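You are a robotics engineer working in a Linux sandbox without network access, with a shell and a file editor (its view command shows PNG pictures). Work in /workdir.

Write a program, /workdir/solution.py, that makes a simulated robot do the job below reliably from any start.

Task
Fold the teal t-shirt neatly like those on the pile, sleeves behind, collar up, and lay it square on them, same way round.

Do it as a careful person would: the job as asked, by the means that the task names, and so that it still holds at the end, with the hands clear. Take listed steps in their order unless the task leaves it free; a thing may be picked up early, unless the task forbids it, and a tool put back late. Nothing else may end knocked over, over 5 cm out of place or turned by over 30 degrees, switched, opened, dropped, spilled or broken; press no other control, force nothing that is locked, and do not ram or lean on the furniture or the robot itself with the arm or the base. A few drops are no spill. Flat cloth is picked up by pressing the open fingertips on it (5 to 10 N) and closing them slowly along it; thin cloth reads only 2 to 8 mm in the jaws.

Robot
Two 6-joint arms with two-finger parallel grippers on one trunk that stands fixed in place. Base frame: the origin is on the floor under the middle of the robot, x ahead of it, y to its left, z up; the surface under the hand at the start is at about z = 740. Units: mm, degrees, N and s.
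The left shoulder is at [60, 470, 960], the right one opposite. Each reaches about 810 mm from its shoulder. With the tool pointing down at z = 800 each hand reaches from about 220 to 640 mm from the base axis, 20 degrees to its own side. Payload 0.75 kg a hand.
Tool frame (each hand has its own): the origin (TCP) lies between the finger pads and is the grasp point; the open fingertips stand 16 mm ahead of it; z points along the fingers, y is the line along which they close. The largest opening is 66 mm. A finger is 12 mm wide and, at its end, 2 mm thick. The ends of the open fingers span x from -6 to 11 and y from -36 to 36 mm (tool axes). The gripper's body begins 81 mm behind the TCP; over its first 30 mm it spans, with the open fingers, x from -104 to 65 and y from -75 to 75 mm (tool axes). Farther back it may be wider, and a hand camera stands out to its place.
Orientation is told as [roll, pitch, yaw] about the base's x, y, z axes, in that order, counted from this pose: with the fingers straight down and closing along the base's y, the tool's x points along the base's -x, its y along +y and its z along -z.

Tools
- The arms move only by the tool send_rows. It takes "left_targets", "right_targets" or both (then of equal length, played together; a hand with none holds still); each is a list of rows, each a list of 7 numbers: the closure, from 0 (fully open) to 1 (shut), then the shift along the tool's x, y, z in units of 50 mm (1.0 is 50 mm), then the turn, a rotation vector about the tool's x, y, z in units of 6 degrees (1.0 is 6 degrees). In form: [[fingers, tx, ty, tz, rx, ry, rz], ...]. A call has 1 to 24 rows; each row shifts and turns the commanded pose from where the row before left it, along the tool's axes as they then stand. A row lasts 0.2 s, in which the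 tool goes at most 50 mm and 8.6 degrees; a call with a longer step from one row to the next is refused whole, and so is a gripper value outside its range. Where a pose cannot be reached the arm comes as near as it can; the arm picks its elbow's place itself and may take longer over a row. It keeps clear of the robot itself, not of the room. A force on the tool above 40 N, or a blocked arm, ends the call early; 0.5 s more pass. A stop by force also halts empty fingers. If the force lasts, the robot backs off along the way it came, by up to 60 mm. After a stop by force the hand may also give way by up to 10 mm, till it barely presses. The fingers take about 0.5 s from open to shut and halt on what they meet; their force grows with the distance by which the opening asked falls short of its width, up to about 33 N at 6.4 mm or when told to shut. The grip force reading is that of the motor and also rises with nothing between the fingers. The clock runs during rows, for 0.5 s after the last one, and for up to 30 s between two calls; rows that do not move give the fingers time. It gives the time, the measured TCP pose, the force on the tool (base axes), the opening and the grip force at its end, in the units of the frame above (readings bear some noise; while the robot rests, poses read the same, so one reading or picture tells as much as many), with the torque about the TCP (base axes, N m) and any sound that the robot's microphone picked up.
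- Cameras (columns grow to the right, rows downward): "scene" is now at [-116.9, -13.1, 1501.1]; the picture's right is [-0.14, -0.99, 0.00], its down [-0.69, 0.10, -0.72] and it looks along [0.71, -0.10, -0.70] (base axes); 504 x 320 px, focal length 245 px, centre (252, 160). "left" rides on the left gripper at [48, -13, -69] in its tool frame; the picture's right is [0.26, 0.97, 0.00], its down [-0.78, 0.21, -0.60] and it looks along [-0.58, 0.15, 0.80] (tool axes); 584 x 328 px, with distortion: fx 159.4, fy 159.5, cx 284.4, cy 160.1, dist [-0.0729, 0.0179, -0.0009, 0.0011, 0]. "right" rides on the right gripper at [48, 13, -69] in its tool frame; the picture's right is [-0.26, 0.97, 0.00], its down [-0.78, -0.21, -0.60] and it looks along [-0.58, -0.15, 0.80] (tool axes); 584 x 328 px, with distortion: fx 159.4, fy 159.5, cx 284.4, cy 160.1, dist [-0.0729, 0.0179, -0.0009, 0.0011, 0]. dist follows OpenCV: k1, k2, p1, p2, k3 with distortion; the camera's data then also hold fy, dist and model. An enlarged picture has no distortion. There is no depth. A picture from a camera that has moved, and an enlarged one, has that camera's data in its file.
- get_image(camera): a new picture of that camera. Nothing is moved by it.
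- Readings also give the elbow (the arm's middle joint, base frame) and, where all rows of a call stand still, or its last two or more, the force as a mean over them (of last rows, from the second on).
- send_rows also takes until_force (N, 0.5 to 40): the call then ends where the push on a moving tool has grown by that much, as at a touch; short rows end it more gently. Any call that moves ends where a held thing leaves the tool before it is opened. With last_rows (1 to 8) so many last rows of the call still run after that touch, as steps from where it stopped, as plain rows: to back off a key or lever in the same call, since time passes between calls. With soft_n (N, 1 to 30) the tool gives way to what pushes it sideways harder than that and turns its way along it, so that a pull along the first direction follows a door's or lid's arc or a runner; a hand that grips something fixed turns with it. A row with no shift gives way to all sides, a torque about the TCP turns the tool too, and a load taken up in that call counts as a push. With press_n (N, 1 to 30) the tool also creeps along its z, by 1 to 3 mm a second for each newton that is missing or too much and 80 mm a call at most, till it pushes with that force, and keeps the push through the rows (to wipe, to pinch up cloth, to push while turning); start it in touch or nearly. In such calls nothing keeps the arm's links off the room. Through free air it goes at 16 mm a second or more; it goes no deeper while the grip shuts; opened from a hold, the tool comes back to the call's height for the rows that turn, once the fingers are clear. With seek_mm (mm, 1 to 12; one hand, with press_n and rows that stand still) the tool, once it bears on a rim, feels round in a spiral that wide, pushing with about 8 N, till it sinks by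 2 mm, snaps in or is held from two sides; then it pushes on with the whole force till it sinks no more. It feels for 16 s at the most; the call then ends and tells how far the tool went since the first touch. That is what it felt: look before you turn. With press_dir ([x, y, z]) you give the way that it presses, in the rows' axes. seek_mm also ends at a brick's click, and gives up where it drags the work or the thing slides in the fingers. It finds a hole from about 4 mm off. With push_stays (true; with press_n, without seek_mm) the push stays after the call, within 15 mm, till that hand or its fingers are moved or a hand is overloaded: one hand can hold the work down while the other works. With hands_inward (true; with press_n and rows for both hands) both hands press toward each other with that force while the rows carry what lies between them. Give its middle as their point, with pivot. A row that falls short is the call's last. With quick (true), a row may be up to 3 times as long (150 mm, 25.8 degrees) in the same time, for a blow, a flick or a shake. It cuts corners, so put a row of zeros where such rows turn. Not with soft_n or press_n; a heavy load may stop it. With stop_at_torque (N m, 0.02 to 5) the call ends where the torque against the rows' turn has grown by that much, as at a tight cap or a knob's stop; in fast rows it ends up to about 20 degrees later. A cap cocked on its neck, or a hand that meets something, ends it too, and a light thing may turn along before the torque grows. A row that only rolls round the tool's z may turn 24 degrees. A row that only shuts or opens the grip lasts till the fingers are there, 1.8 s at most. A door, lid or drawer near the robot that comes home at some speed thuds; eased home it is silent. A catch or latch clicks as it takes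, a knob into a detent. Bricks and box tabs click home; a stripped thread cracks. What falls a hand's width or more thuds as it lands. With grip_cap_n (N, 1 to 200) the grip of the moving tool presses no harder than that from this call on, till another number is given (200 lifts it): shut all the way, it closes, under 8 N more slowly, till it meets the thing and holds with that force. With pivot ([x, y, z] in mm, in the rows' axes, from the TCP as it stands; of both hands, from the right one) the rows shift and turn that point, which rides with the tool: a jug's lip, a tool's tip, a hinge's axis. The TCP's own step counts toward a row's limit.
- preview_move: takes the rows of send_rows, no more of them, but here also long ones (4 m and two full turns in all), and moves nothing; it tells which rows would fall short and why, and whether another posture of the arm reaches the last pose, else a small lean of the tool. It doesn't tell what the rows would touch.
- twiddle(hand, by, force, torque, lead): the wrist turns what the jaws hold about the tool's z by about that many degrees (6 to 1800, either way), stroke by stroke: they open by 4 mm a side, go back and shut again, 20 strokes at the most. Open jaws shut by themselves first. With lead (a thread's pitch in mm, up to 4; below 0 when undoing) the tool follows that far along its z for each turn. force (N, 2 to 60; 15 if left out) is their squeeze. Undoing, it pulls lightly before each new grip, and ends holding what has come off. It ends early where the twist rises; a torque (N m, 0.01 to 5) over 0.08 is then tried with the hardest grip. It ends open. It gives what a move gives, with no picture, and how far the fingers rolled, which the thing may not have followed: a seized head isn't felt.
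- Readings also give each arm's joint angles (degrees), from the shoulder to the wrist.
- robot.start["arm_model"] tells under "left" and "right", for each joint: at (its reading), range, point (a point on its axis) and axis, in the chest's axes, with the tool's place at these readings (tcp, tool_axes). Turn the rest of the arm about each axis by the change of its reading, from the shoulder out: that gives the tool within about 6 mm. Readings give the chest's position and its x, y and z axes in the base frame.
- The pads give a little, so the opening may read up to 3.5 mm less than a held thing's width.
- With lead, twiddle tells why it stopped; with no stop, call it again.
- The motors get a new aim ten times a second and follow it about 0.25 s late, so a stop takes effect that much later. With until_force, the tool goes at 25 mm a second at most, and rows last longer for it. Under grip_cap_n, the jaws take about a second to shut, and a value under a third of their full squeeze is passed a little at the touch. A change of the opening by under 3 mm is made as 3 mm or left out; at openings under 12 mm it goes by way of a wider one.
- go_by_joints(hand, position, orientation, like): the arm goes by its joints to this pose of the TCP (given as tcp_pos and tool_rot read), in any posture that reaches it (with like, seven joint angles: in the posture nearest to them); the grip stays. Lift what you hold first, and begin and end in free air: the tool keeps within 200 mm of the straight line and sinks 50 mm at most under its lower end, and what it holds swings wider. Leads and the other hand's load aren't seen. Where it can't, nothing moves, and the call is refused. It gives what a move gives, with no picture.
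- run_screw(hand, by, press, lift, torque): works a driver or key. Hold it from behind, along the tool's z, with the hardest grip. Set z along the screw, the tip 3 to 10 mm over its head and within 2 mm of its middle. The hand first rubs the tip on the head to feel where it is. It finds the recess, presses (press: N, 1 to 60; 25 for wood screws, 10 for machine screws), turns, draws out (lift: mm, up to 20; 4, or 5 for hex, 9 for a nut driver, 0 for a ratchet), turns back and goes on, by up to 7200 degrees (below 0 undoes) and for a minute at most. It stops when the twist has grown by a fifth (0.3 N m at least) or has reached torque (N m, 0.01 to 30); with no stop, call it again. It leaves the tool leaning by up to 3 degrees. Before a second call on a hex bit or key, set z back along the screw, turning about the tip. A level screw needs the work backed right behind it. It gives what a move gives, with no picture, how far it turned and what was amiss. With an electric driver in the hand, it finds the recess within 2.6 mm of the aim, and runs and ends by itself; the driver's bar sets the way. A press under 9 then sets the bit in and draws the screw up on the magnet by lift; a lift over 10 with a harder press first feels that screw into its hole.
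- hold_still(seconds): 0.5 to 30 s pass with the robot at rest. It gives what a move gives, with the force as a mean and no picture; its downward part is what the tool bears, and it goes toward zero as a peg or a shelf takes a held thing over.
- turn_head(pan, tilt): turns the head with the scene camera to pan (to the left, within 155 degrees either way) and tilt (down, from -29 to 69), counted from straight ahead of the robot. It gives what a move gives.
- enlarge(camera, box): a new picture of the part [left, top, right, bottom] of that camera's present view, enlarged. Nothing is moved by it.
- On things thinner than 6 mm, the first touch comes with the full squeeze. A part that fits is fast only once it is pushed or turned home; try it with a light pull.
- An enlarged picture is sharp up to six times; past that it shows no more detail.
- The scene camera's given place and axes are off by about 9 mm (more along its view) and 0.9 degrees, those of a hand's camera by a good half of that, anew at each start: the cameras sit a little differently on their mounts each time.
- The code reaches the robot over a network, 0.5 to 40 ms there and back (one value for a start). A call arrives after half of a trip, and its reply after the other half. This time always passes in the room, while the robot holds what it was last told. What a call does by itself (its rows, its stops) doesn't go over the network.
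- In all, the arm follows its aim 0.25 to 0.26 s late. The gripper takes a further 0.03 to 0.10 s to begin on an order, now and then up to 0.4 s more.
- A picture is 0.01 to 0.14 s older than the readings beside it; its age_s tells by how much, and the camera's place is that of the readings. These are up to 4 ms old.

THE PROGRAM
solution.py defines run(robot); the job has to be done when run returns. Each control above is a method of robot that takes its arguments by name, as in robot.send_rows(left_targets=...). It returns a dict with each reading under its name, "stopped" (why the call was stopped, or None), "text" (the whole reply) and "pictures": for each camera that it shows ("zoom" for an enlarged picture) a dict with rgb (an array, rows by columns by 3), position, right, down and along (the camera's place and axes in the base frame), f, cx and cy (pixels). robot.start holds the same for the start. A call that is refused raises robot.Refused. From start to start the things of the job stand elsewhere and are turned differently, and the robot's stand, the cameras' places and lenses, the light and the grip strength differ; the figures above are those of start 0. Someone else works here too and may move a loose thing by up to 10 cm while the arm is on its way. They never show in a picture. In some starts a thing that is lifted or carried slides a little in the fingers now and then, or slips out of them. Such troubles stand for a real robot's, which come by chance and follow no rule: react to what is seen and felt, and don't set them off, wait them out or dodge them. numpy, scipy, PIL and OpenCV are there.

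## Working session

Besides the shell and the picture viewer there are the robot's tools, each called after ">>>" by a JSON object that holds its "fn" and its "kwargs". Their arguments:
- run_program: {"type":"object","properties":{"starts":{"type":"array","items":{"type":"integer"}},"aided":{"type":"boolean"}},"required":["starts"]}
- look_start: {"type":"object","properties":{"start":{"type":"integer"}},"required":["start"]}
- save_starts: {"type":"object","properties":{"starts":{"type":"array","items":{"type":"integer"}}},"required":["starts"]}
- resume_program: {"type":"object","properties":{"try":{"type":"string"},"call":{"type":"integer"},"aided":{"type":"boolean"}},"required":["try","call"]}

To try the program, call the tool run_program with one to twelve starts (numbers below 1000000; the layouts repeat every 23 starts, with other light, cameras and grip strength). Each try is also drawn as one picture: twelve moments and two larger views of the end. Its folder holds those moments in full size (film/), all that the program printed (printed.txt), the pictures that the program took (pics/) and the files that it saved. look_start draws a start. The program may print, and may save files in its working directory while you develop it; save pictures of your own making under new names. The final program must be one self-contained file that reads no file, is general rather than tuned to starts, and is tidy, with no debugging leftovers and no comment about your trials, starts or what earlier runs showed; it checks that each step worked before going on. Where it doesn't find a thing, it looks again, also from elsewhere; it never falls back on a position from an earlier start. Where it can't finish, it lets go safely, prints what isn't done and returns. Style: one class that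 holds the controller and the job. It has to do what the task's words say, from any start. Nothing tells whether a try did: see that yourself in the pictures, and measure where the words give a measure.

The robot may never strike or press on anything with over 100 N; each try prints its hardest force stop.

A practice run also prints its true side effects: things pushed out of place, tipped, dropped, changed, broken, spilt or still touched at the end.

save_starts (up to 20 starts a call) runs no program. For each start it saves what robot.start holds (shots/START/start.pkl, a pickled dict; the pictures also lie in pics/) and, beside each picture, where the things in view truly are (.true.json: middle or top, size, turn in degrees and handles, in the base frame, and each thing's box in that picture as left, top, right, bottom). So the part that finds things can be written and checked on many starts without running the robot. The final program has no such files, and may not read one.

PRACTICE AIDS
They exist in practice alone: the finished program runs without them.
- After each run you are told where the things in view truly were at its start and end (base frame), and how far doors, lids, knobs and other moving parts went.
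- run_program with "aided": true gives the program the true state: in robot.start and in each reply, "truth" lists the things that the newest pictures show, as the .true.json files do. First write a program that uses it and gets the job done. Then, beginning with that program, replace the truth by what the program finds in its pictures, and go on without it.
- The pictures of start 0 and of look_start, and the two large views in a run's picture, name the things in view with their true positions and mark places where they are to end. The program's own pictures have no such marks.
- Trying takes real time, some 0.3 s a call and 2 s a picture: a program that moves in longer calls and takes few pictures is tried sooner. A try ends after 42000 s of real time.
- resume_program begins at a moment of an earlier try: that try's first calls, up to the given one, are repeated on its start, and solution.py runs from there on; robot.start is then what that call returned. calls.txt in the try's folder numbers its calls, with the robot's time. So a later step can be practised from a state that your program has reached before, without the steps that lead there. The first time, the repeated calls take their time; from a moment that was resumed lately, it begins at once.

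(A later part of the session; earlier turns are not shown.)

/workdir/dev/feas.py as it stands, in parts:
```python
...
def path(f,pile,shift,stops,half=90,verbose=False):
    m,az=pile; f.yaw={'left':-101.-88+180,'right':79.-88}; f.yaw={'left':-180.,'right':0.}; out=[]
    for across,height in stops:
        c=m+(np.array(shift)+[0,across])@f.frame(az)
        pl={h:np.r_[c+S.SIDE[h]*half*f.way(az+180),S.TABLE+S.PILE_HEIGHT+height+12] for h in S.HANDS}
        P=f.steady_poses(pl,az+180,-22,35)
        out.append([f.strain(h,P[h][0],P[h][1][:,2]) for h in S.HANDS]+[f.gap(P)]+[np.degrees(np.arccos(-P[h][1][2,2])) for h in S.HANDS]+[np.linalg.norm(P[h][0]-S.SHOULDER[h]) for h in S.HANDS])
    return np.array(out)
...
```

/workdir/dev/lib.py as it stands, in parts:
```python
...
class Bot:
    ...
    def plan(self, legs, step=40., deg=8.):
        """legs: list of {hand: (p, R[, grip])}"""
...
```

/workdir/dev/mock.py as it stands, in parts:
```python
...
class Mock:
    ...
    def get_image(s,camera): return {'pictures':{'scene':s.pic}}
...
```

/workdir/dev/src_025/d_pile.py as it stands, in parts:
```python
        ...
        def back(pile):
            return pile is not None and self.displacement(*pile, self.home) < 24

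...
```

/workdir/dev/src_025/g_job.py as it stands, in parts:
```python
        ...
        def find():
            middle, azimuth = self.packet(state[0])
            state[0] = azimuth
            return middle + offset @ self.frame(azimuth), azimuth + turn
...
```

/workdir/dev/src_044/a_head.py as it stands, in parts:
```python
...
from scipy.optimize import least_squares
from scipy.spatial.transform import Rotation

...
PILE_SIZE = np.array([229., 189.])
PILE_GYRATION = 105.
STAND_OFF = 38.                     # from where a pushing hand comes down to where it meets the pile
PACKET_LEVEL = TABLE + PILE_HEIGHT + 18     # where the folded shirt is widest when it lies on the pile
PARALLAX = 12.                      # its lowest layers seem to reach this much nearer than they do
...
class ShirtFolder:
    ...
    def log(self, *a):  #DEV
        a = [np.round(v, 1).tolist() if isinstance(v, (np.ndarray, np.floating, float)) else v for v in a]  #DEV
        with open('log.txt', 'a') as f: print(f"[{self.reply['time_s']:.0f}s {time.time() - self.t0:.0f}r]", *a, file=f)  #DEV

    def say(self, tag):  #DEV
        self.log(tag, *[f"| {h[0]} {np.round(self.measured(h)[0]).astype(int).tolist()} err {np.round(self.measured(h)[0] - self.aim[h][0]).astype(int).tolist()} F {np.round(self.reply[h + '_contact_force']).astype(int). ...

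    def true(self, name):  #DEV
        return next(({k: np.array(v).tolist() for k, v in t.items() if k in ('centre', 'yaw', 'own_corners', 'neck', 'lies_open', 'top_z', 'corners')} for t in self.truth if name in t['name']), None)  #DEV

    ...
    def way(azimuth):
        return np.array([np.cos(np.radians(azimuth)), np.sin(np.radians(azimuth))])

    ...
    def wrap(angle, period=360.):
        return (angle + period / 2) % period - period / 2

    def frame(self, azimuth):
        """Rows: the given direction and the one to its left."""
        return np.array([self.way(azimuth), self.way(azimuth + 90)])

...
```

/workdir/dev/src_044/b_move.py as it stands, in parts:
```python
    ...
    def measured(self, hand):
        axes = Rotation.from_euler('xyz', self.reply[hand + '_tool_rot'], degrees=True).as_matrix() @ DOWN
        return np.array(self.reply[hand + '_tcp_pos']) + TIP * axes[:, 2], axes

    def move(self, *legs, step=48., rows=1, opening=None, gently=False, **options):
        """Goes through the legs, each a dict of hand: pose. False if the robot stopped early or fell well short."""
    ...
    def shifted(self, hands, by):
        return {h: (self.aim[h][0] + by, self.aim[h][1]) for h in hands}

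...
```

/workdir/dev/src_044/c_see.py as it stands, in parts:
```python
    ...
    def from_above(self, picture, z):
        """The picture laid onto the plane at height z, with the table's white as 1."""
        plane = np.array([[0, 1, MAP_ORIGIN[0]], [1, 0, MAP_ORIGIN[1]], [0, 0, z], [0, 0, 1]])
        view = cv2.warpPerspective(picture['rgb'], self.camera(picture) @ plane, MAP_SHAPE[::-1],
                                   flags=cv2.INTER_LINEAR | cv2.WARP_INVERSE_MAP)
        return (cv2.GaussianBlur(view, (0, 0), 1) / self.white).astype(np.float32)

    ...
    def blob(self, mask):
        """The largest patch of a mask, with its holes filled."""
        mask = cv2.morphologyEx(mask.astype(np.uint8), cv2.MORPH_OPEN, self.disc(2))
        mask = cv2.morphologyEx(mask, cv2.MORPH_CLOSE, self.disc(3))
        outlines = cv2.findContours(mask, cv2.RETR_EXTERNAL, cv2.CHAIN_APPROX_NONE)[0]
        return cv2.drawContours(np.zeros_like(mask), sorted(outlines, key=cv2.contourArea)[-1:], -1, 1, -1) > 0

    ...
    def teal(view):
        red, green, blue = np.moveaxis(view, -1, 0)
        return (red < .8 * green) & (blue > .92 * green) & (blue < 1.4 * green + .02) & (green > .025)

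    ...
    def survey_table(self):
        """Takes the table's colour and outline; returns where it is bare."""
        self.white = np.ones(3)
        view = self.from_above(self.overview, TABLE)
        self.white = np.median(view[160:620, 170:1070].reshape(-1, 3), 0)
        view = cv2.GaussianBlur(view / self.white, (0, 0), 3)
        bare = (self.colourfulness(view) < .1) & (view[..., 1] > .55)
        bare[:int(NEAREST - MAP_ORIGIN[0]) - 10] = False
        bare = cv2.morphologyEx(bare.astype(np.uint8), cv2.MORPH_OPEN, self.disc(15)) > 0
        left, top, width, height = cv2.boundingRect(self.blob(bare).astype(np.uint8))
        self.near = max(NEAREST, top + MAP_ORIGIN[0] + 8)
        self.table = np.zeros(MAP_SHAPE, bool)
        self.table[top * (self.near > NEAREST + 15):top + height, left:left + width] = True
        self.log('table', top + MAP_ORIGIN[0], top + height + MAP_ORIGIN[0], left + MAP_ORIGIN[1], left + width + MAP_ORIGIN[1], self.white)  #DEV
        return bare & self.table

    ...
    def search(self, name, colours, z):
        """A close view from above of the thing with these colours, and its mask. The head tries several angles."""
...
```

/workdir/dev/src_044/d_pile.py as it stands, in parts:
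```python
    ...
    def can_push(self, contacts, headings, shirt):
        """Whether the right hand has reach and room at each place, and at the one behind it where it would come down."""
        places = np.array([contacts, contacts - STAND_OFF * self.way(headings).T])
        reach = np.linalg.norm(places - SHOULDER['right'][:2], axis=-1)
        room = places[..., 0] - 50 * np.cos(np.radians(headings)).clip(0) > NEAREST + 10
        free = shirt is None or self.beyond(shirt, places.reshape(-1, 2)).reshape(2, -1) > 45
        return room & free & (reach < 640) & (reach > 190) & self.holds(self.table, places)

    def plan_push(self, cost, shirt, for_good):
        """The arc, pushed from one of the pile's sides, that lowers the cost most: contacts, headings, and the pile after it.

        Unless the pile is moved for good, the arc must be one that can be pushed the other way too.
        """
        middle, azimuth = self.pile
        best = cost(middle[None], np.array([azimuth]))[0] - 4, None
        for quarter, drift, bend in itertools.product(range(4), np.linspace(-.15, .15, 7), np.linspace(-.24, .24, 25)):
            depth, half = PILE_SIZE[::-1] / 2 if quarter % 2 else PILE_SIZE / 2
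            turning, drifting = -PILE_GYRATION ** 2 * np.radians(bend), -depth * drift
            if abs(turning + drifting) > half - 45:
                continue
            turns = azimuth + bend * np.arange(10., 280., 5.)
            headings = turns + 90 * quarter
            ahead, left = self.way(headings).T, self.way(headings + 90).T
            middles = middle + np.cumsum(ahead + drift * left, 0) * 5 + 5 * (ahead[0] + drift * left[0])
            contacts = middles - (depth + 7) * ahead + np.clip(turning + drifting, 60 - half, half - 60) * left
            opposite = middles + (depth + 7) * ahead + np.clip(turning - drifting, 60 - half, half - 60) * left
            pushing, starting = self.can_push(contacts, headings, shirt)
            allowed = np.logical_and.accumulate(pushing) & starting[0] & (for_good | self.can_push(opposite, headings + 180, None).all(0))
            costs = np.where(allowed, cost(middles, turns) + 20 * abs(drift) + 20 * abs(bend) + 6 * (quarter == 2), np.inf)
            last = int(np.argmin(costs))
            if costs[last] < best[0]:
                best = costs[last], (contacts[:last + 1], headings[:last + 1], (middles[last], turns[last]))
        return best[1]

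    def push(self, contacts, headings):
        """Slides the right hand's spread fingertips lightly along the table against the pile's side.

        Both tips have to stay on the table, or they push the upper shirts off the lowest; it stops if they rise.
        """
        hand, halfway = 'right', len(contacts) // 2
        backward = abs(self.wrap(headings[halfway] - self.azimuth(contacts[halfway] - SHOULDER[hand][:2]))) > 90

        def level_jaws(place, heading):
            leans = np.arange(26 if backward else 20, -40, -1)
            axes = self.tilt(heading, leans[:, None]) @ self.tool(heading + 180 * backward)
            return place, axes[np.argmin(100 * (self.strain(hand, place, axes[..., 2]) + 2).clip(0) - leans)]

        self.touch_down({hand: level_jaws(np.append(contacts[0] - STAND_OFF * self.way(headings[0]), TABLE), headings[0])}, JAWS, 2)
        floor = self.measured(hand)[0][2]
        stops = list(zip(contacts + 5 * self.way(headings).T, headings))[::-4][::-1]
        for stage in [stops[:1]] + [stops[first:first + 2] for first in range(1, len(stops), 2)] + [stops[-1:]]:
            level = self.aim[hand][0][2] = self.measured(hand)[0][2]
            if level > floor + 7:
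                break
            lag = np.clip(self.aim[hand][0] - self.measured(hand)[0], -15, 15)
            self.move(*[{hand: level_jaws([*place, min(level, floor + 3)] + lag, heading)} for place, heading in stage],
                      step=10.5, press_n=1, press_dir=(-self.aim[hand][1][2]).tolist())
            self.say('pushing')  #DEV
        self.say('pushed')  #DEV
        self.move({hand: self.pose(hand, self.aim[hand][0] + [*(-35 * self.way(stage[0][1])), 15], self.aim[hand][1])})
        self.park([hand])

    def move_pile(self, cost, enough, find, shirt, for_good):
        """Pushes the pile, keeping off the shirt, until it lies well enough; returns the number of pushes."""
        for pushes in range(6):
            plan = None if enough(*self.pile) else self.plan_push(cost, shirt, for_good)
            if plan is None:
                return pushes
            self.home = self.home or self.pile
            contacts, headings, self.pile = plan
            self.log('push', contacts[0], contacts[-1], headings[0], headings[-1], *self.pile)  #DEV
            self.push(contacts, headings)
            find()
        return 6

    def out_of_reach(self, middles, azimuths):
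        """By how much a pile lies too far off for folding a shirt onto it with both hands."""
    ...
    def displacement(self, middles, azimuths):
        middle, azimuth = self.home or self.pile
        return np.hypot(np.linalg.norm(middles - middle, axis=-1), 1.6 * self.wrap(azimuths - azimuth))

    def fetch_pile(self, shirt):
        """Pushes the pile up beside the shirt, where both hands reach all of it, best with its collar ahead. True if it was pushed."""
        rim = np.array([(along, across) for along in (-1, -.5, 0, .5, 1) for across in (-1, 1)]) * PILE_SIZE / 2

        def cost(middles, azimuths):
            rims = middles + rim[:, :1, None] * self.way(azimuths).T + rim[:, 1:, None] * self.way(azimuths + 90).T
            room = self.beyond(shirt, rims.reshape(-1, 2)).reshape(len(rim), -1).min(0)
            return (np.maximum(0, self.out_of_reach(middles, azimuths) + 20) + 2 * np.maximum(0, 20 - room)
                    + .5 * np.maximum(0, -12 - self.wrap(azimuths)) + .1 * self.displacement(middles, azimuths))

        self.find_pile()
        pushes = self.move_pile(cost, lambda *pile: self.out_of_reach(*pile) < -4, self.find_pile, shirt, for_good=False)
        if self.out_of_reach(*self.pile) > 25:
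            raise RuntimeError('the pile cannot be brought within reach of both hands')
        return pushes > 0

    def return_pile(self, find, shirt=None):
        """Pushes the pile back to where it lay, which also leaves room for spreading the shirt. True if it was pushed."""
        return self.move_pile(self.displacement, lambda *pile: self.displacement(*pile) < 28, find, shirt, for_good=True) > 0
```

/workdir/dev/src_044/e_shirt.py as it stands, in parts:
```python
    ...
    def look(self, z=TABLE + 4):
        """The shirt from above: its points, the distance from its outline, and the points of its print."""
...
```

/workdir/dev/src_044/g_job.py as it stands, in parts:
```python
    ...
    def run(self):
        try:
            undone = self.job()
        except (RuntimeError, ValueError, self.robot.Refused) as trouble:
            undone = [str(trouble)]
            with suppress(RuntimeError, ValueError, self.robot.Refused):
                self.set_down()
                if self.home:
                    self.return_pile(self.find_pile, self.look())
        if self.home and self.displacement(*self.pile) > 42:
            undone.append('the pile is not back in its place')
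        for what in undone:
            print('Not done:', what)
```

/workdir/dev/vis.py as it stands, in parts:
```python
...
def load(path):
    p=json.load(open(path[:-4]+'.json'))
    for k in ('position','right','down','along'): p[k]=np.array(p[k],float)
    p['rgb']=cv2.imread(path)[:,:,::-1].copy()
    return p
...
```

```bash
cd /workdir && python3 - <<'E'
import re,glob,ast,numpy as np
for run in ('039','041','043','044'):
    for d in sorted(glob.glob(f'runs/{run}_start*')):
        L=open(d+'/log.txt').read().split('\n'); on=None
        for l in L:
            m=re.search(r'\] push (\[.*?\]) (\[.*?\]) (\S+) (\S+) (\[.*?\]) (\S+)',l)
            if m: on=[m[1],m[3],m[4]]; zs=[]; plan=np.array(ast.literal_eval(m[5])),float(m[6]); h=float(m[4]); n=np.linalg.norm(np.subtract(ast.literal_eval(m[1]),ast.literal_eval(m[2])))
            elif on:
                m=re.search(r'\] (pressed|pushing).*\| r \[(\S+), (\S+), (\d+)\]',l)
                if m: zs.append(int(m[4]))
                m=re.search(r'\] (pile|packet) (\[.*?\]) (\S+)',l)
                if m:
                    e=np.array(ast.literal_eval(m[2]))-plan[0]; a=np.radians(h)
                    print(d[5:].replace('_start',' '),m[1][:4],on[0],'h',on[1],on[2],'len %d'%n,'z',zs[0],[z-zs[0] for z in zs[1:]],'err fwd %d left %d az %d'%(e@[np.cos(a),np.sin(a)],e@[-np.sin(a),np.cos(a)],float(m[3])-plan[1])); on=None
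E
```

```text
039 20 pile [615.7, -410.5] h 157.3 130.9 len 145 z 740 [1, 0, 0, -1, -1] err fwd 14 left 15 az 16
039 20 pile [350.0, -336.8] h 57.0 57.0 len 39 z 741 [3, 3, 3] err fwd 0 left 7 az 5
039 20 pack [332.5, -141.8] h -27.5 -33.3 len 147 z 747 [1, -1, 1, 0, 1, 0] err fwd -6 left 15 az 7
039 20 pack [578.0, -208.5] h 245.1 248.6 len 36 z 742 [0, 4, 3] err fwd 8 left 5 az 5
039 21 pile [333.2, -375.8] h 105.7 84.8 len 115 z 744 [0, 0, 0, 0] err fwd 2 left -4 az -3
039 21 pack [311.5, -74.8] h 263.9 287.9 len 125 z 741 [0, 1, 1, 1, 1] err fwd -11 left 11 az 0
039 22 pile [423.2, -368.8] h 99.8 89.8 len 128 z 745 [0, 1, 1, 2, 1] err fwd 2 left 11 az 3
039 22 pack [378.6, -48.6] h 273.6 281.4 len 132 z 739 [-1, -1, -1, -1, -1] err fwd -5 left -3 az -3
039 23 pile [306.7, -447.1] h 88.4 66.0 len 155 z 743 [0, 0, -1, -1, -1, -1] err fwd 1 left -8 az -1
039 23 pack [392.4, -118.1] h 246.5 268.9 len 156 z 743 [1, 1, 1, 1, 1, 1] err fwd -5 left 5 az -5
039 35 pile [290.0, -351.8] h 98.3 81.5 len 88 z 743 [0, -1, -1, -1] err fwd 0 left 2 az -4
039 35 pack [300.9, -75.0] h 258.4 276.4 len 94 z 741 [1, 1, 1, 1] err fwd -2 left 2 az 0
039 36 pile [379.1, -426.9] h 64.9 37.4 len 152 z 743 [3, 0, 0, 1, 1] err fwd 0 left -17 az -1
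039 36 pack [566.7, -159.9] h 217.9 246.7 len 150 z 742 [-1, 2, 0, 1, 2] err fwd 4 left -2 az 3
039 38 pile [432.7, -381.5] h 119.9 92.9 len 158 z 745 [0, 0, 0, 0, 0] err fwd 5 left -6 az -8
039 38 pack [345.0, -45.0] h 266.3 299.9 len 174 z 741 [0, -1, -1, -1, -1, -1] err fwd -13 left 2 az 0
039 39 pile [394.8, -423.8] h 117.6 88.8 len 182 z 745 [0, 0, 0, 0, 0, 1] err fwd 10 left -2 az -2
039 39 pack [315.8, -60.3] h 267.9 298.5 len 193 z 741 [-1, -1, -1, -1, -1, -1] err fwd -17 left 21 az 5
039 39 pack [503.0, -261.8] h 216.0 213.9 len 16 z 742 [-1, -1] err fwd 9 left -2 az 6
039 40 pile [456.6, -412.7] h 102.4 76.8 len 177 z 745 [0, 0, 0, 0, 0, 0] err fwd 9 left 2 az -4
039 40 pack [459.5, -40.9] h 253.7 284.3 len 193 z 744 [-3, 3, 4, 5, 6, 6] err fwd -1 left 14 az 4
039 41 pile [420.8, -347.0] h 98.3 89.9 len 108 z 747 [0, 0, 0, 3, 2] err fwd 14 left 9 az 6
039 41 pack [390.5, -34.3] h 276.5 278.9 len 120 z 742 [-1, 5, 3, 4, 4] err fwd -7 left 1 az 3
039 42 pile [461.2, -311.3] h 107.0 89.0 len 94 z 743 [-1, -2, -1, -2] err fwd -3 left -20 az 1
039 42 pack [420.0, -46.2] h 272.4 289.2 len 88 z 740 [3, 7, 6, 6] err fwd -19 left 12 az 13
041 47 pile [289.9, -355.2] h 75.6 73.2 len 60 z 743 [3, 3, 3, 3] err fwd 9 left 1 az 1
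041 47 pack [363.7, -103.9] h 255.4 255.4 len 69 z 742 [0, -1, 0, 0] err fwd -6 left 6 az -1
041 49 pile [405.5, -370.4] h 110.7 90.0 len 131 z 743 [-1, -1, 0, -1, -1] err fwd -4 left 0 az -1
041 49 pack [342.3, -64.3] h 271.0 293.0 len 129 z 745 [0, 0, -1, -1, -1] err fwd -10 left 3 az 7
041 50 pile [385.3, -387.9] h 69.6 48.6 len 123 z 744 [3, 0, 2, 1, 1] err fwd 2 left -5 az 1
041 50 pack [538.4, -121.3] h 231.4 250.3 len 120 z 741 [-1, 4, 0, 0, 0] err fwd 5 left -1 az 3
041 51 pile [325.8, -504.0] h 89.7 58.5 len 215 z 742 [0, 0, 0, 0, 1, 1, 1] err fwd -1 left 1 az -4
041 51 pack [430.0, -120.7] h 235.2 270.3 len 221 z 742 [2, 2, 3, 3, 3, 3, 3] err fwd 0 left -17 az -3
041 51 pile [316.1, -507.9] h 90.8 56.6 len 215 z 742 [0, 0, 0, 0, 1, 0, 0] err fwd -1 left -4 az -8
041 51 pack [427.3, -127.8] h 229.7 270.4 len 222 z 742 [1, 2, 2, 3, 3, 2, 2] err fwd -5 left -2 az 11
041 52 pile [424.4, -478.0] h 106.9 66.2 len 221 z 743 [0, 0, 0, 0, 1, 0, 0] err fwd 0 left -11 az -9
041 52 pack [462.9, -88.4] h 238.9 283.3 len 228 z 740 [1, 6, 3, 3, 3, 3, 3] err fwd -29 left 4 az 10
041 54 pile [381.6, -461.0] h 79.1 51.9 len 188 z 741 [0, 0, 1, 1, 2, 2] err fwd 3 left -1 az -3
041 54 pack [520.3, -112.7] h 230.6 262.1 len 199 z 741 [0, 6, 3, 4, 4, 4] err fwd -8 left -2 az 17
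041 55 pile [383.8, -337.1] h 97.2 90.4 len 87 z 738 [0, 0, 1, 1] err fwd -2 left -4 az 0
041 55 pack [373.6, -60.7] h 270.8 277.2 len 82 z 743 [2, 4, 5, 5] err fwd 0 left -12 az 0
041 56 pile [636.1, -361.7] h 166.5 137.7 len 148 z 743 [-3, 4, 3, 4, 4] err fwd 5 left 2 az 7
041 56 pack [315.9, -189.5] h -33.1 -15.6 len 138 z 743 [0, 0, 1, 1, 4] err fwd 4 left -16 az -3
041 56 pack [548.3, -434.6] h 74.9 78.4 len 27 z 742 [0, 0, 0] err fwd 19 left -3 az 0
041 58 pile [295.0, -349.6] h 98.4 80.4 len 94 z 743 [0, -1, -1, 2] err fwd 4 left 0 az -9
041 58 pack [307.1, -61.3] h 253.2 273.6 len 107 z 740 [2, 2, 3, 2] err fwd -6 left 6 az 5
043 69 pile [304.9, -448.4] h 89.5 64.3 len 159 z 743 [0, 0, -1, -2, 0, 0] err fwd 8 left -7 az -4
043 69 pack [396.1, -111.1] h 242.3 271.3 len 170 z 743 [1, 1, 1, 1, 1, 1] err fwd -12 left 16 az -1
043 73 pile [383.4, -389.0] h 69.2 48.2 len 123 z 743 [4, 1, 2, 2, 2] err fwd 0 left -4 az 0
043 73 pack [534.4, -122.1] h 230.3 251.3 len 123 z 742 [-2, 3, -1, -1, -1] err fwd 14 left 9 az 2
043 74 pile [325.7, -498.1] h 88.4 58.0 len 210 z 742 [0, 0, 0, 0, 2, 2, 2] err fwd 2 left -5 az -10
043 74 pack [446.6, -121.3] h 230.0 269.0 len 227 z 742 [1, 2, 3, 3, 3, 3, 3] err fwd -8 left -7 az 4
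043 75 pile [440.5, -482.9] h 107.8 74.2 len 231 z 743 [0, 0, 0, 0, 0, 0, 0] err fwd -2 left 6 az 1
043 75 pack [419.9, -74.5] h 257.1 290.7 len 231 z 741 [1, 2, 2, 2, 2, 2, 2] err fwd -11 left -8 az 0
043 77 pile [380.3, -464.8] h 78.8 50.8 len 194 z 741 [0, 0, 1, 2, 2, 2] err fwd 1 left -5 az 0
043 77 pack [528.7, -120.9] h 232.8 260.8 len 194 z 741 [0, 5, 3, 4, 4, 4] err fwd -9 left 7 az 6
043 78 pile [390.4, -338.2] h 98.1 92.7 len 91 z 738 [0, 0, -1, 0] err fwd 0 left -8 az -1
043 78 pile [377.7, -54.9] h 271.8 277.2 len 91 z 742 [4, 5, 6, 6] err fwd 2 left 0 az -2
043 78 pile [393.9, -340.4] h 94.1 92.2 len 95 z 738 [1, -1, 2, 1] err fwd -4 left -8 az -1
043 78 pack [388.0, -57.7] h 272.0 278.8 len 88 z 741 [5, 7, 7, 7] err fwd -3 left 9 az -1
043 79 pile [634.5, -362.1] h 166.5 138.9 len 142 z 743 [-4, 1, -1, 0, 0] err fwd 10 left 1 az 6
043 79 pack [317.2, -187.6] h -33.5 -21.0 len 132 z 742 [1, 1, 2, 3, 3] err fwd 3 left -21 az -6
043 79 pack [524.6, -438.0] h 65.3 72.5 len 37 z 743 [0, 0, 0] err fwd 10 left -5 az 3
043 81 pile [293.2, -350.3] h 98.6 79.4 len 100 z 743 [0, -1, -1, 0] err fwd 4 left -5 az -12
043 81 pack [318.1, -56.3] h 249.3 270.9 len 113 z 740 [1, 2, 2, 2] err fwd -9 left 3 az 8
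043 82 pile [384.5, -429.1] h 64.2 40.8 len 149 z 743 [2, 1, 0, 0, 1] err fwd 2 left -14 az -4
043 82 pack [563.3, -148.3] h 219.2 247.8 len 157 z 742 [-2, 2, 0, 1, 1] err fwd 15 left 2 az 9
043 85 pile [394.5, -421.7] h 117.3 88.5 len 182 z 745 [0, 0, 0, 1, 0, 1] err fwd 10 left 3 az 0
043 85 pack [309.4, -58.9] h 270.6 297.8 len 188 z 741 [0, -1, -1, -1, -1, -1] err fwd -20 left 23 az 6
043 87 pile [412.3, -351.0] h 97.5 85.5 len 106 z 747 [1, 0, 0, 0, 0] err fwd 6 left -11 az -6
043 87 pack [420.2, -47.1] h 260.6 277.4 len 117 z 743 [-1, 4, 4, 4, 4] err fwd -11 left 8 az 6
043 88 pile [449.3, -314.5] h 106.6 89.0 len 97 z 743 [0, -1, -2, -2] err fwd -3 left -6 az 1
043 88 pack [420.1, -39.4] h 272.2 288.7 len 91 z 740 [3, 7, 7, 6] err fwd -10 left 19 az 9
044 100 pile [411.2, -473.0] h 80.5 80.5 len 234 z 741 [0, 1, 0, 1, 0, 0, 0, 0] err fwd 0 left -3 az 3
044 100 pack [488.1, -50.5] h 264.1 259.4 len 235 z 740 [1, 4, 4, 5, 6, 6, 6, 6] err fwd -6 left 2 az 2
044 102 pile [634.3, -359.8] h 166.3 137.5 len 148 z 743 [-3, 3, 3, 3, 4] err fwd 6 left 1 az 7
044 102 pack [315.3, -184.0] h -33.9 -15.7 len 144 z 743 [0, 1, 1, 2, 2] err fwd -6 left -12 az -4
044 102 pack [538.4, -432.4] h 69.9 75.9 len 31 z 742 [1, 0, 0] err fwd 20 left 2 az 7
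044 104 pile [296.4, -350.5] h 99.1 79.9 len 100 z 743 [0, -1, 0, 0] err fwd 1 left -1 az -8
044 104 pack [306.0, -60.1] h 253.8 274.2 len 107 z 740 [1, 2, 2, 2] err fwd -11 left 3 az 4
044 105 pile [432.0, -447.7] h 66.6 78.3 len 200 z 743 [3, 0, 0, 1, 0, 0, 0] err fwd -1 left -2 az 3
044 105 pile [591.2, -171.7] h 171.7 171.3 len 20 z 743 [-1, -3, -3] err fwd 30 left 0 az 2
044 105 pack [422.1, -51.2] h 264.1 260.1 len 202 z 740 [0, 3, 2, 3, 3, 3, 3] err fwd 0 left -15 az 1
044 112 pile [619.0, -409.5] h 159.2 139.6 len 152 z 741 [0, 4, -1, -2, -2, -2] err fwd 11 left 14 az 14
044 112 pile [381.6, -344.5] h 66.1 78.1 len 83 z 741 [2, 5, 1, 1] err fwd -4 left 3 az 7
044 112 pile [401.0, -262.5] h 85.1 84.9 len 10 z 741 [1, 1] err fwd -1 left -1 az 5
044 112 pack [384.9, -62.8] h 271.4 287.4 len 207 z 744 [1, 2, 2, 2, 1, 1, 1] err fwd 8 left -13 az 4
044 112 pack [348.9, -372.1] h 19.2 2.4 len 90 z 741 [9] err fwd -63 left -16 az 18
044 112 pack [359.5, -367.5] h 18.0 3.6 len 77 z 741 [11] err fwd -60 left -13 az 17
044 112 pack [363.4, -366.7] h 18.0 4.8 len 69 z 741 [10] err fwd -43 left -5 az 15
044 112 pack [379.8, -361.0] h 17.5 7.9 len 49 z 741 [11] err fwd -45 left -2 az 12
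044 112 pack [380.6, -360.7] h 17.7 8.1 len 49 z 741 [10] err fwd -44 left -3 az 12
044 120 pile [347.3, -505.8] h 91.2 77.7 len 228 z 742 [0, 0, -1, 0, 1, 0, 7] err fwd 3 left -20 az -2
044 120 pack [415.8, -90.6] h 255.1 268.9 len 233 z 742 [2, 3, 3, 3, 3, 3, 3, 3] err fwd 0 left -11 az -5
044 123 pile [413.2, -471.7] h 80.9 80.9 len 234 z 741 [0, 0, 2, 0, 0, 0, 0, 0] err fwd 0 left -3 az 4
044 123 pack [485.5, -48.7] h 265.2 260.5 len 235 z 740 [1, 2, 4, 5, 6, 6, 6, 5] err fwd 4 left 14 az 2
044 128 pile [434.1, -443.5] h 66.7 83.1 len 212 z 743 [3, 0, 0, 0, 0, 0, 0] err fwd 0 left -8 az 3
044 128 pack [496.0, -43.7] h 266.1 245.6 len 214 z 744 [-3, -3, -2, -2, -1, -1, -1] err fwd 4 left -19 az 1
044 92 pile [329.0, -449.8] h 90.7 80.5 len 172 z 743 [0, -1, 0, -1, 0, 0] err fwd -3 left -14 az 4
044 92 pack [375.5, -93.4] h 265.0 271.6 len 167 z 744 [0, 1, 1, 0, 0, 0] err fwd -7 left 14 az 0
044 96 pile [439.4, -407.9] h 72.0 78.2 len 157 z 744 [0, 0, 0, 0, 0, 0] err fwd 0 left -2 az 3
044 96 pack [488.0, -58.8] h 260.6 251.3 len 158 z 741 [-1, 1, 4, 0, 0, 0] err fwd 12 left -14 az -2
044 97 pile [350.2, -504.4] h 89.6 80.4 len 231 z 742 [0, 0, 0, 0, 2, 0, 2, 2] err fwd 1 left -22 az -3
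044 97 pack [417.4, -87.2] h 258.1 267.3 len 231 z 742 [3, 4, 4, 4, 3, 3, 3, 3] err fwd 0 left -3 az -3
044 98 pile [447.6, -485.1] h 108.2 77.4 len 237 z 743 [0, 0, 0, 0, 0, -1, 2, 3] err fwd 4 left 14 az 1
044 98 pack [408.1, -60.9] h 260.0 287.6 len 243 z 740 [2, 3, 3, 3, 3, 3, 3, 3] err fwd 0 left -18 az 0
```

```bash
cd /workdir && python3 - <<'E'
p='dev/src/d_pile.py'; s=open(p).read()
a=s.index("    def plan_push("); b=s.index("    def push(self")
s=s[:a]+'''    def arcs(self, middle, azimuth):
        """The arcs along which a pile that lies so can be pushed from one of its sides, step by step."""
        for quarter, drift, bend in itertools.product(range(4), np.linspace(-.15, .15, 7), np.linspace(-.24, .24, 25)):
            depth, half = PILE_SIZE[::-1] / 2 if quarter % 2 else PILE_SIZE / 2
            turning, drifting = -PILE_GYRATION ** 2 * np.radians(bend), -depth * drift
            if abs(turning + drifting) > half - 45:
                continue
            turns = azimuth + bend * np.arange(10., 280., 5.)
            headings = turns + 90 * quarter
            ahead, left = self.way(headings).T, self.way(headings + 90).T
            middles = middle + np.cumsum(ahead + drift * left, 0) * 5 + 5 * (ahead[0] + drift * left[0])
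            contacts = middles - (depth + 7) * ahead + np.clip(turning + drifting, 60 - half, half - 60) * left
            opposite = middles + (depth + 7) * ahead + np.clip(turning - drifting, 60 - half, half - 60) * left
            yield SimpleNamespace(middles=middles, turns=turns, contacts=contacts, headings=headings,
                                  reversible=self.can_push(opposite, headings + 180, None).all(0),
                                  effort=20 * abs(drift) + 20 * abs(bend) + 6 * (quarter == 2))

    def plan_push(self, cost, shirt, for_good):
        """The push that lowers the cost most: its contacts, its headings, and the pile after it.

        Unless the pile is moved for good, the push must be one that can be undone.
        """
        best = cost(self.pile[0][None], np.array([self.pile[1]]))[0] - 4, None
        for arc in self.arcs(*self.pile):
            pushing, starting = self.can_push(arc.contacts, arc.headings, shirt)
            allowed = np.logical_and.accumulate(pushing) & starting[0] & (for_good | arc.reversible)
            costs = np.where(allowed, cost(arc.middles, arc.turns) + arc.effort, np.inf)
            last = int(np.argmin(costs))
            if costs[last] < best[0]:
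                best = costs[last], (arc.contacts[:last + 1], arc.headings[:last + 1], (arc.middles[last], arc.turns[last]))
        return best[1]

'''+s[b:]
a=s.index("    def return_pile(")
s=s[:a]+'''    def return_pile(self, find, shirt=None):
        """Pushes the pile back to where it lay, if need be by way of a place that is one push from there. True if it was pushed."""
        if self.home is None:
            return False
        stopovers = KDTree(np.vstack([np.c_[arc.middles, TURN_WEIGHT * arc.turns][arc.reversible] for arc in self.arcs(*self.home)]))

        def cost(middles, azimuths):
            off = self.displacement(middles, azimuths)
            return np.minimum(off, 25 + .1 * off + stopovers.query(np.c_[middles, TURN_WEIGHT * azimuths])[0])

        return self.move_pile(cost, lambda *pile: self.displacement(*pile) < 28, find, shirt, for_good=True) > 0

'''
s=s.replace("1.6 * self.wrap(azimuths - azimuth)","TURN_WEIGHT * self.wrap(azimuths - azimuth)").replace("self.out_of_reach(*pile) < -4","self.out_of_reach(*pile) < 4")
open(p,'w').write(s)
p='dev/src/a_head.py'; s=open(p).read()
s=s.replace("from scipy.spatial.transform","from scipy.spatial import KDTree\nfrom scipy.spatial.transform")
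s=s.replace("PILE_GYRATION = 105.\n","PILE_GYRATION = 105.\nTURN_WEIGHT = 1.6                   # a degree of the pile's turn counts as a shift by this much\n")
open(p,'w').write(s)
E
sh dev/build.sh; sed -n 1,30p dev/acc.py; cat > dev/plan3.py <<'E'
import sys;sys.path.insert(0,'/workdir/dev')
import re,ast,glob,os,pickle,time,numpy as np
sys.path.insert(0,'/workdir'); import solution as S
from multiprocessing import Pool
C={}
for run in ('039','041','043','044'):
    for d in glob.glob(f'/workdir/runs/{run}_start*'):
        s=int(d.split('start')[1])
        for l in open(d+'/log.txt'):
            m=re.search(r'\] table (\S+) (\S+) (\S+) (\S+)',l)
            if m: tb=[float(v) for v in m.groups()]
            m=re.search(r'\] pile (\[.*?\]) (\S+)',l)
            if m: pile=(np.array(ast.literal_eval(m[1])),float(m[2]))
            if '] look' in l: fn=f"{d}/look{int(l.split()[3]):02d}.pkl"
            if '] push ' in l: C[s%23]=(fn,pile,tb); break
r=lambda p:f'({p[0][0]:.0f},{p[0][1]:.0f},{p[1]:.0f})'
def one(k):
    fn,home,tb=C[k]; pic,mount,white,T,z=pickle.load(open(fn,'rb')); f=S.ShirtFolder.__new__(S.ShirtFolder); f.mount=mount; f.white=white
    f.near=max(S.NEAREST,tb[0]+8); f.table=np.zeros(S.MAP_SHAPE,bool); f.table[:int(tb[1]-140),int(tb[2]+620):int(tb[3]+620)]=True
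    v=f.from_above(pic,z); m=f.blob(f.teal(v)); f.search=lambda *a:(v,m); f.picture=None; f.shots=k; f.truth=[]; f.log=lambda *a:None; f.peek=lambda *a:None; os.chdir('/tmp'); shirt=f.look()
    rng=np.random.default_rng(k); out=[]; ex=''
    for n in range(int(sys.argv[1])):
        f.pile=home; f.home=None; hs=[]
        def push(c,h):
            g=min(1,.3+len(c)/30); f.pile=f.pile[0]+rng.normal(0,[7,11*g])@f.frame(h[-1]),f.pile[1]+rng.normal(0,5*g); hs.append(f'h{h[0]:.0f}/{5*len(c)}{r(f.pile)}')
        f.push=push; f.find_pile=lambda:None
        try: f.fetch_pile(shirt)
        except RuntimeError: hs.append('FAIL')
        a=len(hs); az=f.pile[1]; hs.append('|'); t=time.time(); f.return_pile(lambda:None); d=f.displacement(*f.pile)
        out.append(f'{a}+{len(hs)-a-1}:{d:.0f}')
        if d>42 or len(hs)>5 or 'FAIL' in hs: ex+='\n      '+' '.join(hs)
    return f'L{k:2d} {r(home)} az {az:.0f} '+' '.join(out)+f' t{time.time()-t:.1f}'+ex
if __name__=='__main__':
    for o in Pool().map(one,sorted(C)): print(o)
E
nproc; time python3 dev/plan3.py 10
```

```text
1037 solution.py
import sys;sys.path.insert(0,'/workdir/dev')
from lays import *
def packet(fn,pile):
    pic,mount,white,T,z=pickle.load(open(fn,'rb')); f=folder(mount,white); f.pile=pile
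    v=f.from_above(pic,z); m=f.blob(f.teal(v)); f.search=lambda *a:(v,m); f.picture=None; f.shots=0; f.truth=[]; f.log=lambda *a:None; os.chdir('/tmp')
    return f,f.packet()
if __name__=='__main__':
  for run in sys.argv[1:]:
    for s in starts(run):
        t=''
        for name,fn,pile in lays(run,s):
            f,p=packet(fn,pile); o=f.overhang(p)
            t+=f" |{name[0]} o{o[:,0].mean():3.0f} l{np.ptp(o[:,0]):2.0f} e{np.abs(o).max():2.0f} s{f.slant(p):2.0f} f{np.ptp(f.side(f.placed(p),180)):2.0f} w{1000*f.wrinkles(p,25 if name=='held' else np.inf):2.0f}"
            if name=='free': print(run,f'{s:2d}',t); t=''
2
L 0 (340,-358,1) az -7 1+1:8 1+1:14 1+1:7 1+1:15 1+1:13 1+1:6 1+1:22 1+1:24 1+1:8 1+1:12 t0.3
L 1 (320,-268,-14) az -9 1+1:11 1+1:4 1+1:5 1+1:15 1+1:8 1+1:16 1+1:9 1+1:4 1+1:7 1+1:13 t0.3
L 3 (406,-272,22) az 1 1+1:10 1+1:22 1+1:10 1+1:12 1+1:8 1+1:7 1+1:10 1+1:17 1+1:11 1+1:21 t0.4
L 4 (448,-315,-18) az -11 2+1:13 1+1:13 1+1:27 1+1:25 1+1:14 1+1:15 1+1:10 1+1:15 1+1:13 1+1:12 t0.4
L 5 (358,-413,0) az -2 1+1:11 1+1:17 1+1:15 1+1:5 1+1:8 1+1:14 1+1:14 1+1:12 1+1:14 1+1:23 t0.2
L 6 (445,-390,20) az -15 1+1:11 1+1:13 1+1:26 1+1:7 1+1:13 1+1:12 1+1:16 1+1:13 1+1:8 1+1:6 t0.3
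L 8 (426,-383,-10) az -10 1+1:29 1+1:14 1+1:16 1+1:20 1+1:24 1+1:17 1+2:16 1+1:11 1+1:14 1+1:10 t0.3
L 9 (389,-246,9) az 7 1+1:14 1+1:28 1+1:19 1+1:26 1+1:15 1+1:18 1+1:9 1+1:16 1+1:8 1+1:9 t0.4
L10 (534,-300,-11) az -43 1+1:11 1+2:21 1+2:14 1+1:11 1+1:13 1+1:25 1+1:15 1+1:17 1+1:14 1+1:26 t0.3
L12 (328,-253,12) az -5 1+1:17 1+1:9 1+1:16 1+1:6 1+1:17 1+1:10 1+1:13 1+1:15 1+1:11 1+1:22 t0.4
L13 (446,-354,-24) az -15 1+2:27 1+1:10 1+1:22 1+1:14 1+2:13 1+1:15 1+1:5 1+1:19 1+1:15 1+1:19 t0.3
L15 (420,-283,32) az 8 1+1:8 1+1:18 1+1:16 1+1:12 1+1:20 1+1:16 1+1:24 1+1:17 1+1:15 1+1:10 t0.4
L16 (383,-324,29) az -3 1+1:22 1+1:8 1+1:7 1+1:3 1+1:22 1+1:23 1+1:8 1+1:12 1+1:16 1+1:14 t0.3
L17 (467,-317,14) az -11 1+1:23 1+1:24 1+1:18 1+1:15 1+2:12 1+1:10 1+1:4 1+1:10 1+1:9 1+1:15 t0.4
L18 (423,-257,9) az -8 1+1:25 1+1:25 1+1:17 1+1:11 1+1:8 1+1:10 1+1:8 1+1:27 1+1:17 1+1:18 t0.4
L19 (464,-215,19) az 4 1+1:12 1+1:10 1+1:14 1+1:13 1+1:22 1+1:11 1+1:6 1+1:9 1+1:19 1+1:7 t0.5
L20 (527,-339,-19) az -35 2+1:96 1+1:17 1+1:13 1+2:22 1+1:19 1+1:19 1+1:15 1+1:12 1+1:13 1+3:5 t1.0
      h159/145(402,-256,-33) h59/100(438,-157,-15) | h256/165(436,-322,-3)
L21 (349,-276,18) az -10 1+1:23 1+1:12 2+1:16 1+1:10 1+1:13 1+1:11 1+1:11 1+1:2 1+1:22 1+1:11 t0.3
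L22 (423,-276,11) az 2 1+1:21 1+1:9 1+1:16 1+1:14 1+1:14 1+1:27 1+1:10 1+1:21 1+1:9 1+1:24 t0.4
real	0m57.068s
user	1m48.061s
sys	0m0.311s
```

```bash
cd /workdir && python3 - <<'E'
p='dev/src/d_pile.py'; s=open(p).read()
s=s.replace('''            off = self.displacement(middles, azimuths)
            return np.minimum(off, 25 + .1 * off + stopovers.query(np.c_[middles, TURN_WEIGHT * azimuths])[0])
''','''            off, moved = self.displacement(middles, azimuths), (middles != self.pile[0]).any(1)
            return np.where(moved, np.minimum(off, 25 + .1 * off + stopovers.query(np.c_[middles, TURN_WEIGHT * azimuths])[0]), off)
''')
open(p,'w').write(s)
p='dev/plan3.py'; s=open(p).read()
s=s.replace("sorted(C))","[int(v) for v in sys.argv[2].split(',')] if len(sys.argv)>2 else sorted(C))")
open(p,'w').write(s)
E
sh dev/build.sh; time python3 dev/plan3.py 60 20,10,13,4
```

```text
1037 solution.py
L20 (527,-339,-19) az -37 2+3:13 1+1:13 1+2:22 1+1:19 1+1:19 1+1:15 1+1:12 1+1:13 1+3:5 1+1:13 1+1:7 1+1:26 2+3:20 1+1:16 1+1:22 1+2:12 1+1:18 1+1:10 1+1:16 1+1:15 1+2:15 1+1:18 1+1:16 1+1:16 1+2:15 1+2:10 1+2:20 1+1:23 1+1:4 1+1:16 1+1:15 1+1:12 1+1:12 1+1:19 1+1:14 1+1:7 1+1:10 1+1:21 1+1:13 1+1:22 1+1:10 1+1:9 1+2:22 1+2:14 1+1:20 1+2:9 1+1:12 1+1:23 1+1:16 1+1:13 1+1:12 1+2:11 1+2:12 1+1:18 1+1:17 1+2:19 1+1:21 1+1:17 1+1:9 1+1:16 t0.4
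      h159/145(402,-256,-33) h59/100(438,-157,-15) | h256/165(436,-322,-3) h85/15(439,-295,-7) h-9/90(519,-341,-26)
      h159/145(397,-251,-29) h63/90(415,-157,-10) | h261/170(411,-326,9) h279/220(515,-541,10) h98/200(534,-336,-31)
L10 (534,-300,-11) az -47 1+1:11 1+2:21 1+2:14 1+1:11 1+1:13 1+1:25 1+1:15 1+1:17 1+1:14 1+1:26 1+1:14 1+1:14 1+1:7 2+2:7 1+1:16 1+1:11 1+1:20 1+1:24 1+1:13 1+1:28 1+1:7 1+1:14 1+1:15 1+1:20 1+1:24 1+2:10 1+2:24 1+1:26 1+1:10 1+1:13 1+2:17 1+1:8 1+1:19 1+1:23 1+1:10 1+2:15 1+1:18 1+1:10 1+1:25 1+1:23 1+1:20 1+2:16 1+1:24 1+1:12 1+1:24 1+1:9 1+2:9 1+2:20 1+1:13 1+1:17 1+1:8 1+2:14 1+2:11 1+1:26 1+1:8 1+1:19 1+1:25 1+1:8 1+1:15 1+3:11 t0.9
L13 (446,-354,-24) az -8 1+2:27 1+1:10 1+1:22 1+1:14 1+2:13 1+1:15 1+1:5 1+1:19 1+1:15 1+1:19 1+2:16 1+1:6 2+1:34 1+1:12 1+1:18 1+1:24 1+1:7 1+2:16 1+1:10 2+2:14 1+2:6 1+1:7 1+1:17 2+1:23 1+1:12 1+1:15 2+1:22 2+2:10 1+2:16 1+1:16 1+1:25 2+1:11 1+1:21 1+1:13 1+1:7 1+2:13 2+2:8 1+1:16 1+1:15 1+1:14 1+1:21 1+1:20 1+1:16 1+1:15 2+1:16 2+2:10 1+1:7 2+1:17 1+1:18 1+1:23 1+1:9 1+1:20 1+1:14 2+1:15 1+1:9 1+2:12 1+1:12 1+1:19 1+1:19 1+1:22 t0.3
L 4 (448,-315,-18) az -14 2+1:13 1+1:13 1+1:27 1+1:25 1+1:14 1+1:15 1+1:10 1+1:15 1+1:13 1+1:12 1+1:17 1+1:10 1+1:22 1+1:14 1+1:18 1+1:12 1+1:11 1+1:18 1+1:13 1+1:20 1+1:26 1+1:7 1+1:10 1+1:6 1+1:16 1+1:6 1+1:20 1+2:12 1+1:18 1+1:37 1+1:15 1+1:19 1+1:19 1+1:10 1+1:27 1+1:27 1+1:6 1+1:16 1+1:18 1+1:6 1+1:11 1+1:8 1+1:9 2+1:8 1+1:17 1+1:16 1+1:14 1+1:17 2+1:12 1+1:11 1+1:7 1+1:14 1+1:9 1+1:19 1+1:17 1+1:7 1+1:27 1+1:15 1+1:17 1+1:33 t0.8
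real	1m15.144s
user	2m27.802s
sys	0m0.176s
```

```bash
cd /workdir && python3 - <<'E'
p='dev/src/d_pile.py'; s=open(p).read()
def R(a,b):
    global s
    assert a in s,a
    s=s.replace(a,b)
R('''            off, moved = self.displacement(middles, azimuths), (middles != self.pile[0]).any(1)
            return np.where(moved, np.minimum(off, 25 + .1 * off + stopovers.query(np.c_[middles, TURN_WEIGHT * azimuths])[0]), off)
''','''            off = self.displacement(middles, azimuths)
            return np.minimum(off, 25 + .1 * off + stopovers.query(np.c_[middles, TURN_WEIGHT * azimuths])[0])
''')
R('for_good','homeward')
R("Unless the pile is moved for good, the push must be one that can be undone.","Unless it is homeward, the push must be one that can be undone.")
R("best = cost(self.pile[0][None]","best = (self.displacement if homeward else cost)(self.pile[0][None]")
R('''            return (np.maximum(0, self.out_of_reach(middles, azimuths) + 20) + 2 * np.maximum(0, 20 - room)
                    + .5 * np.maximum(0, -12 - self.wrap(azimuths)) + .1 * self.displacement(middles, azimuths))
''','''            askew = np.maximum(0, -12 - self.wrap(azimuths)) * self.pile_at_home()
            return (np.maximum(0, self.out_of_reach(middles, azimuths) + 20) + 2 * np.maximum(0, 20 - room)
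                    + .5 * askew + .1 * self.displacement(middles, azimuths))
''')
R('''    def fetch_pile(self, shirt):
        """Pushes the pile up beside the shirt, where both hands reach all of it, best with its collar ahead. True if it was pushed."""
''','''    def pile_at_home(self):
        return self.home is None or self.displacement(*self.pile) < 42

    def fetch_pile(self, shirt):
        """Pushes the pile up beside the shirt, where both hands reach all of it. True if it was pushed.

        The first push also turns its collar ahead if it can; later ones are kept short, for the sake of the way back.
        """
''')
R('''            level = self.aim[hand][0][2] = self.measured(hand)[0][2]
            if level''','''            if self.measured(hand)[0][2] > floor + 7:
                self.move(self.shifted([hand], [0, 0, -3]), rows=5, press_n=2, press_dir=(-self.aim[hand][1][2]).tolist())
                self.say('repress')  #DEV
            level = self.aim[hand][0][2] = self.measured(hand)[0][2]
            if level''')
R("it stops if they rise.","it stops if they won't.")
R('''            self.push(contacts, headings)
            find()
''','''            self.peek('before')  #DEV
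            self.push(contacts, headings)
            self.peek('after')  #DEV
            find()
''')
open(p,'w').write(s)
p='dev/src/g_job.py'; s=open(p).read()
R("if self.home and self.displacement(*self.pile) > 42:","if not self.pile_at_home():")
open(p,'w').write(s)
p='dev/src/c_see.py'; s=open(p).read()
R("top + height, left:left + width] = True","top + height - 1, left + 1:left + width - 1] = True")
open(p,'w').write(s)
p='dev/src/a_head.py'; s=open(p).read()
R('''    def true(self, name):  #DEV''','''    def peek(self, tag):  #DEV
        if 'truth' in self.robot.start:  #DEV
            seen = {t['name']: t for c in ('scene', 'right') for t in self.robot.get_image(camera=c).get('truth', []) if 't-shirt' in t['name']}  #DEV
            self.log('peek', tag, {n.replace('folded ', '')[:4]: {k: np.array(v).tolist() for k, v in t.items() if k in ('centre', 'yaw', 'corners', 'size')} for n, t in seen.items()})  #DEV

    def true(self, name):  #DEV''')
open(p,'w').write(s)
p='dev/plan3.py'; s=open(p).read()
R("f.table[:int(tb[1]-140),int(tb[2]+620):int(tb[3]+620)]","f.table[:int(tb[1]-141),int(tb[2]+621):int(tb[3]+619)]")
R("rng.normal(0,5*g);","rng.normal(0,5*g)+(10*g if 130<h[0]<180 else 0); f.pile=f.pile[0]+(130<h[0]<180)*np.array([12,10])@f.frame(h[-1]),f.pile[1];")
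open(p,'w').write(s)
E
cat dev/final.py; sh dev/build.sh; time python3 dev/plan3.py 40 20,10,13,4
```

```text
import glob,re
s=''.join(open(f).read() for f in sorted(glob.glob('/workdir/dev/src/[a-r]_*.py')))
s=''.join(l for l in s.splitlines(True) if not l.rstrip().endswith('#DEV'))
s=re.sub(r'\n{3,}(?= )','\n\n',s)
open('/workdir/solution.py','w').write(s); print(s.count('\n'),'lines')
1054 solution.py
L20 (527,-339,-19) az -36 2+2:25 1+1:14 1+2:28 1+1:27 2+3:5 2+2:16 2+3:9 2+2:21 1+2:15 1+2:15 1+2:9 1+1:33 1+1:26 1+2:14 2+2:7 2+2:16 2+3:9 1+1:12 1+1:16 1+2:22 2+3:8 1+2:19 2+2:12 1+1:12 2+2:24 2+2:8 1+2:20 1+1:22 2+1:25 2+2:13 1+1:14 1+2:10 1+2:15 2+3:20 1+1:23 2+3:17 2+2:23 2+3:16 1+1:16 1+1:26 t0.5
      h159/145(402,-261,-22) h68/75(439,-186,-25) | h-25/130(541,-243,-25) h245/90(490,-332,-20) h-20/30(523,-341,-17)
      h159/145(377,-244,-25) h65/35(408,-213,-24) | h-25/155(504,-336,-56) h37/75(547,-277,-36) h236/60(527,-342,-25)
      h159/145(387,-249,-26) h64/45(404,-203,-26) | h-27/170(521,-330,-51) h41/60(553,-281,-38) h234/60(526,-332,-23)
      h159/145(381,-242,-26) h64/35(396,-206,-29) | h-31/50(443,-231,-47) h-45/130(545,-316,-23) h248/25(528,-347,-18)
      h159/145(384,-250,-23) h67/50(409,-202,-19) | h248/40(392,-241,-29) h59/20(405,-221,-35) h-34/160(539,-329,-28)
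      h159/145(381,-263,-28) h62/55(404,-210,-28) | h-29/170(546,-333,-46) h226/65(491,-392,-24) h67/60(539,-336,-12)
      h159/145(386,-243,-25) h65/40(402,-194,-23) | h245/30(387,-227,-32) h-34/35(417,-260,-45) h-43/130(527,-355,-19)
L10 (534,-300,-11) az -33 1+1:18 1+2:27 1+2:13 1+1:15 1+1:7 1+2:13 1+2:27 1+1:11 1+2:25 1+2:19 1+2:15 2+2:6 1+2:16 1+2:18 2+1:16 1+2:20 2+2:11 1+3:15 1+2:8 1+1:22 2+1:28 1+1:20 2+2:9 1+2:12 1+1:15 1+2:7 1+2:22 1+2:28 1+1:11 2+2:24 1+2:7 1+2:23 1+2:27 1+2:19 2+2:22 2+3:15 1+3:3 2+1:16 2+1:37 2+1:24 t0.3
      h166/125(403,-240,-20) h70/55(421,-174,-15) | h257/125(433,-300,10) h11/15(449,-286,11) h9/85(534,-288,-5)
L13 (446,-354,-24) az -21 1+2:27 1+1:10 1+1:22 1+1:14 1+2:27 1+1:15 1+1:5 1+1:19 1+1:15 1+1:19 1+2:16 1+1:6 2+1:38 1+1:12 1+1:18 1+1:24 1+1:7 1+2:16 1+1:10 2+2:23 1+2:18 1+1:7 1+1:17 2+1:25 1+1:12 1+1:15 2+1:23 2+2:12 1+2:18 1+1:16 1+1:25 2+1:11 1+1:21 1+1:13 1+1:7 1+2:13 2+2:8 1+1:16 1+1:15 1+1:14 t0.3
L 4 (448,-315,-18) az -6 2+1:13 1+1:13 1+1:27 1+1:25 1+1:14 1+1:15 1+1:10 1+1:15 1+1:13 1+1:12 1+1:17 1+1:10 1+1:22 1+1:14 1+1:18 1+1:12 1+1:11 1+1:18 1+1:13 1+1:20 1+1:26 1+1:7 1+1:10 1+1:6 1+1:16 1+1:6 1+1:20 1+2:23 1+1:18 1+1:37 1+1:15 1+1:19 1+1:19 1+1:10 1+1:27 1+1:27 1+1:6 1+1:16 1+1:18 1+1:6 t0.3
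real	1m9.499s
user	2m15.790s
sys	0m0.164s
```

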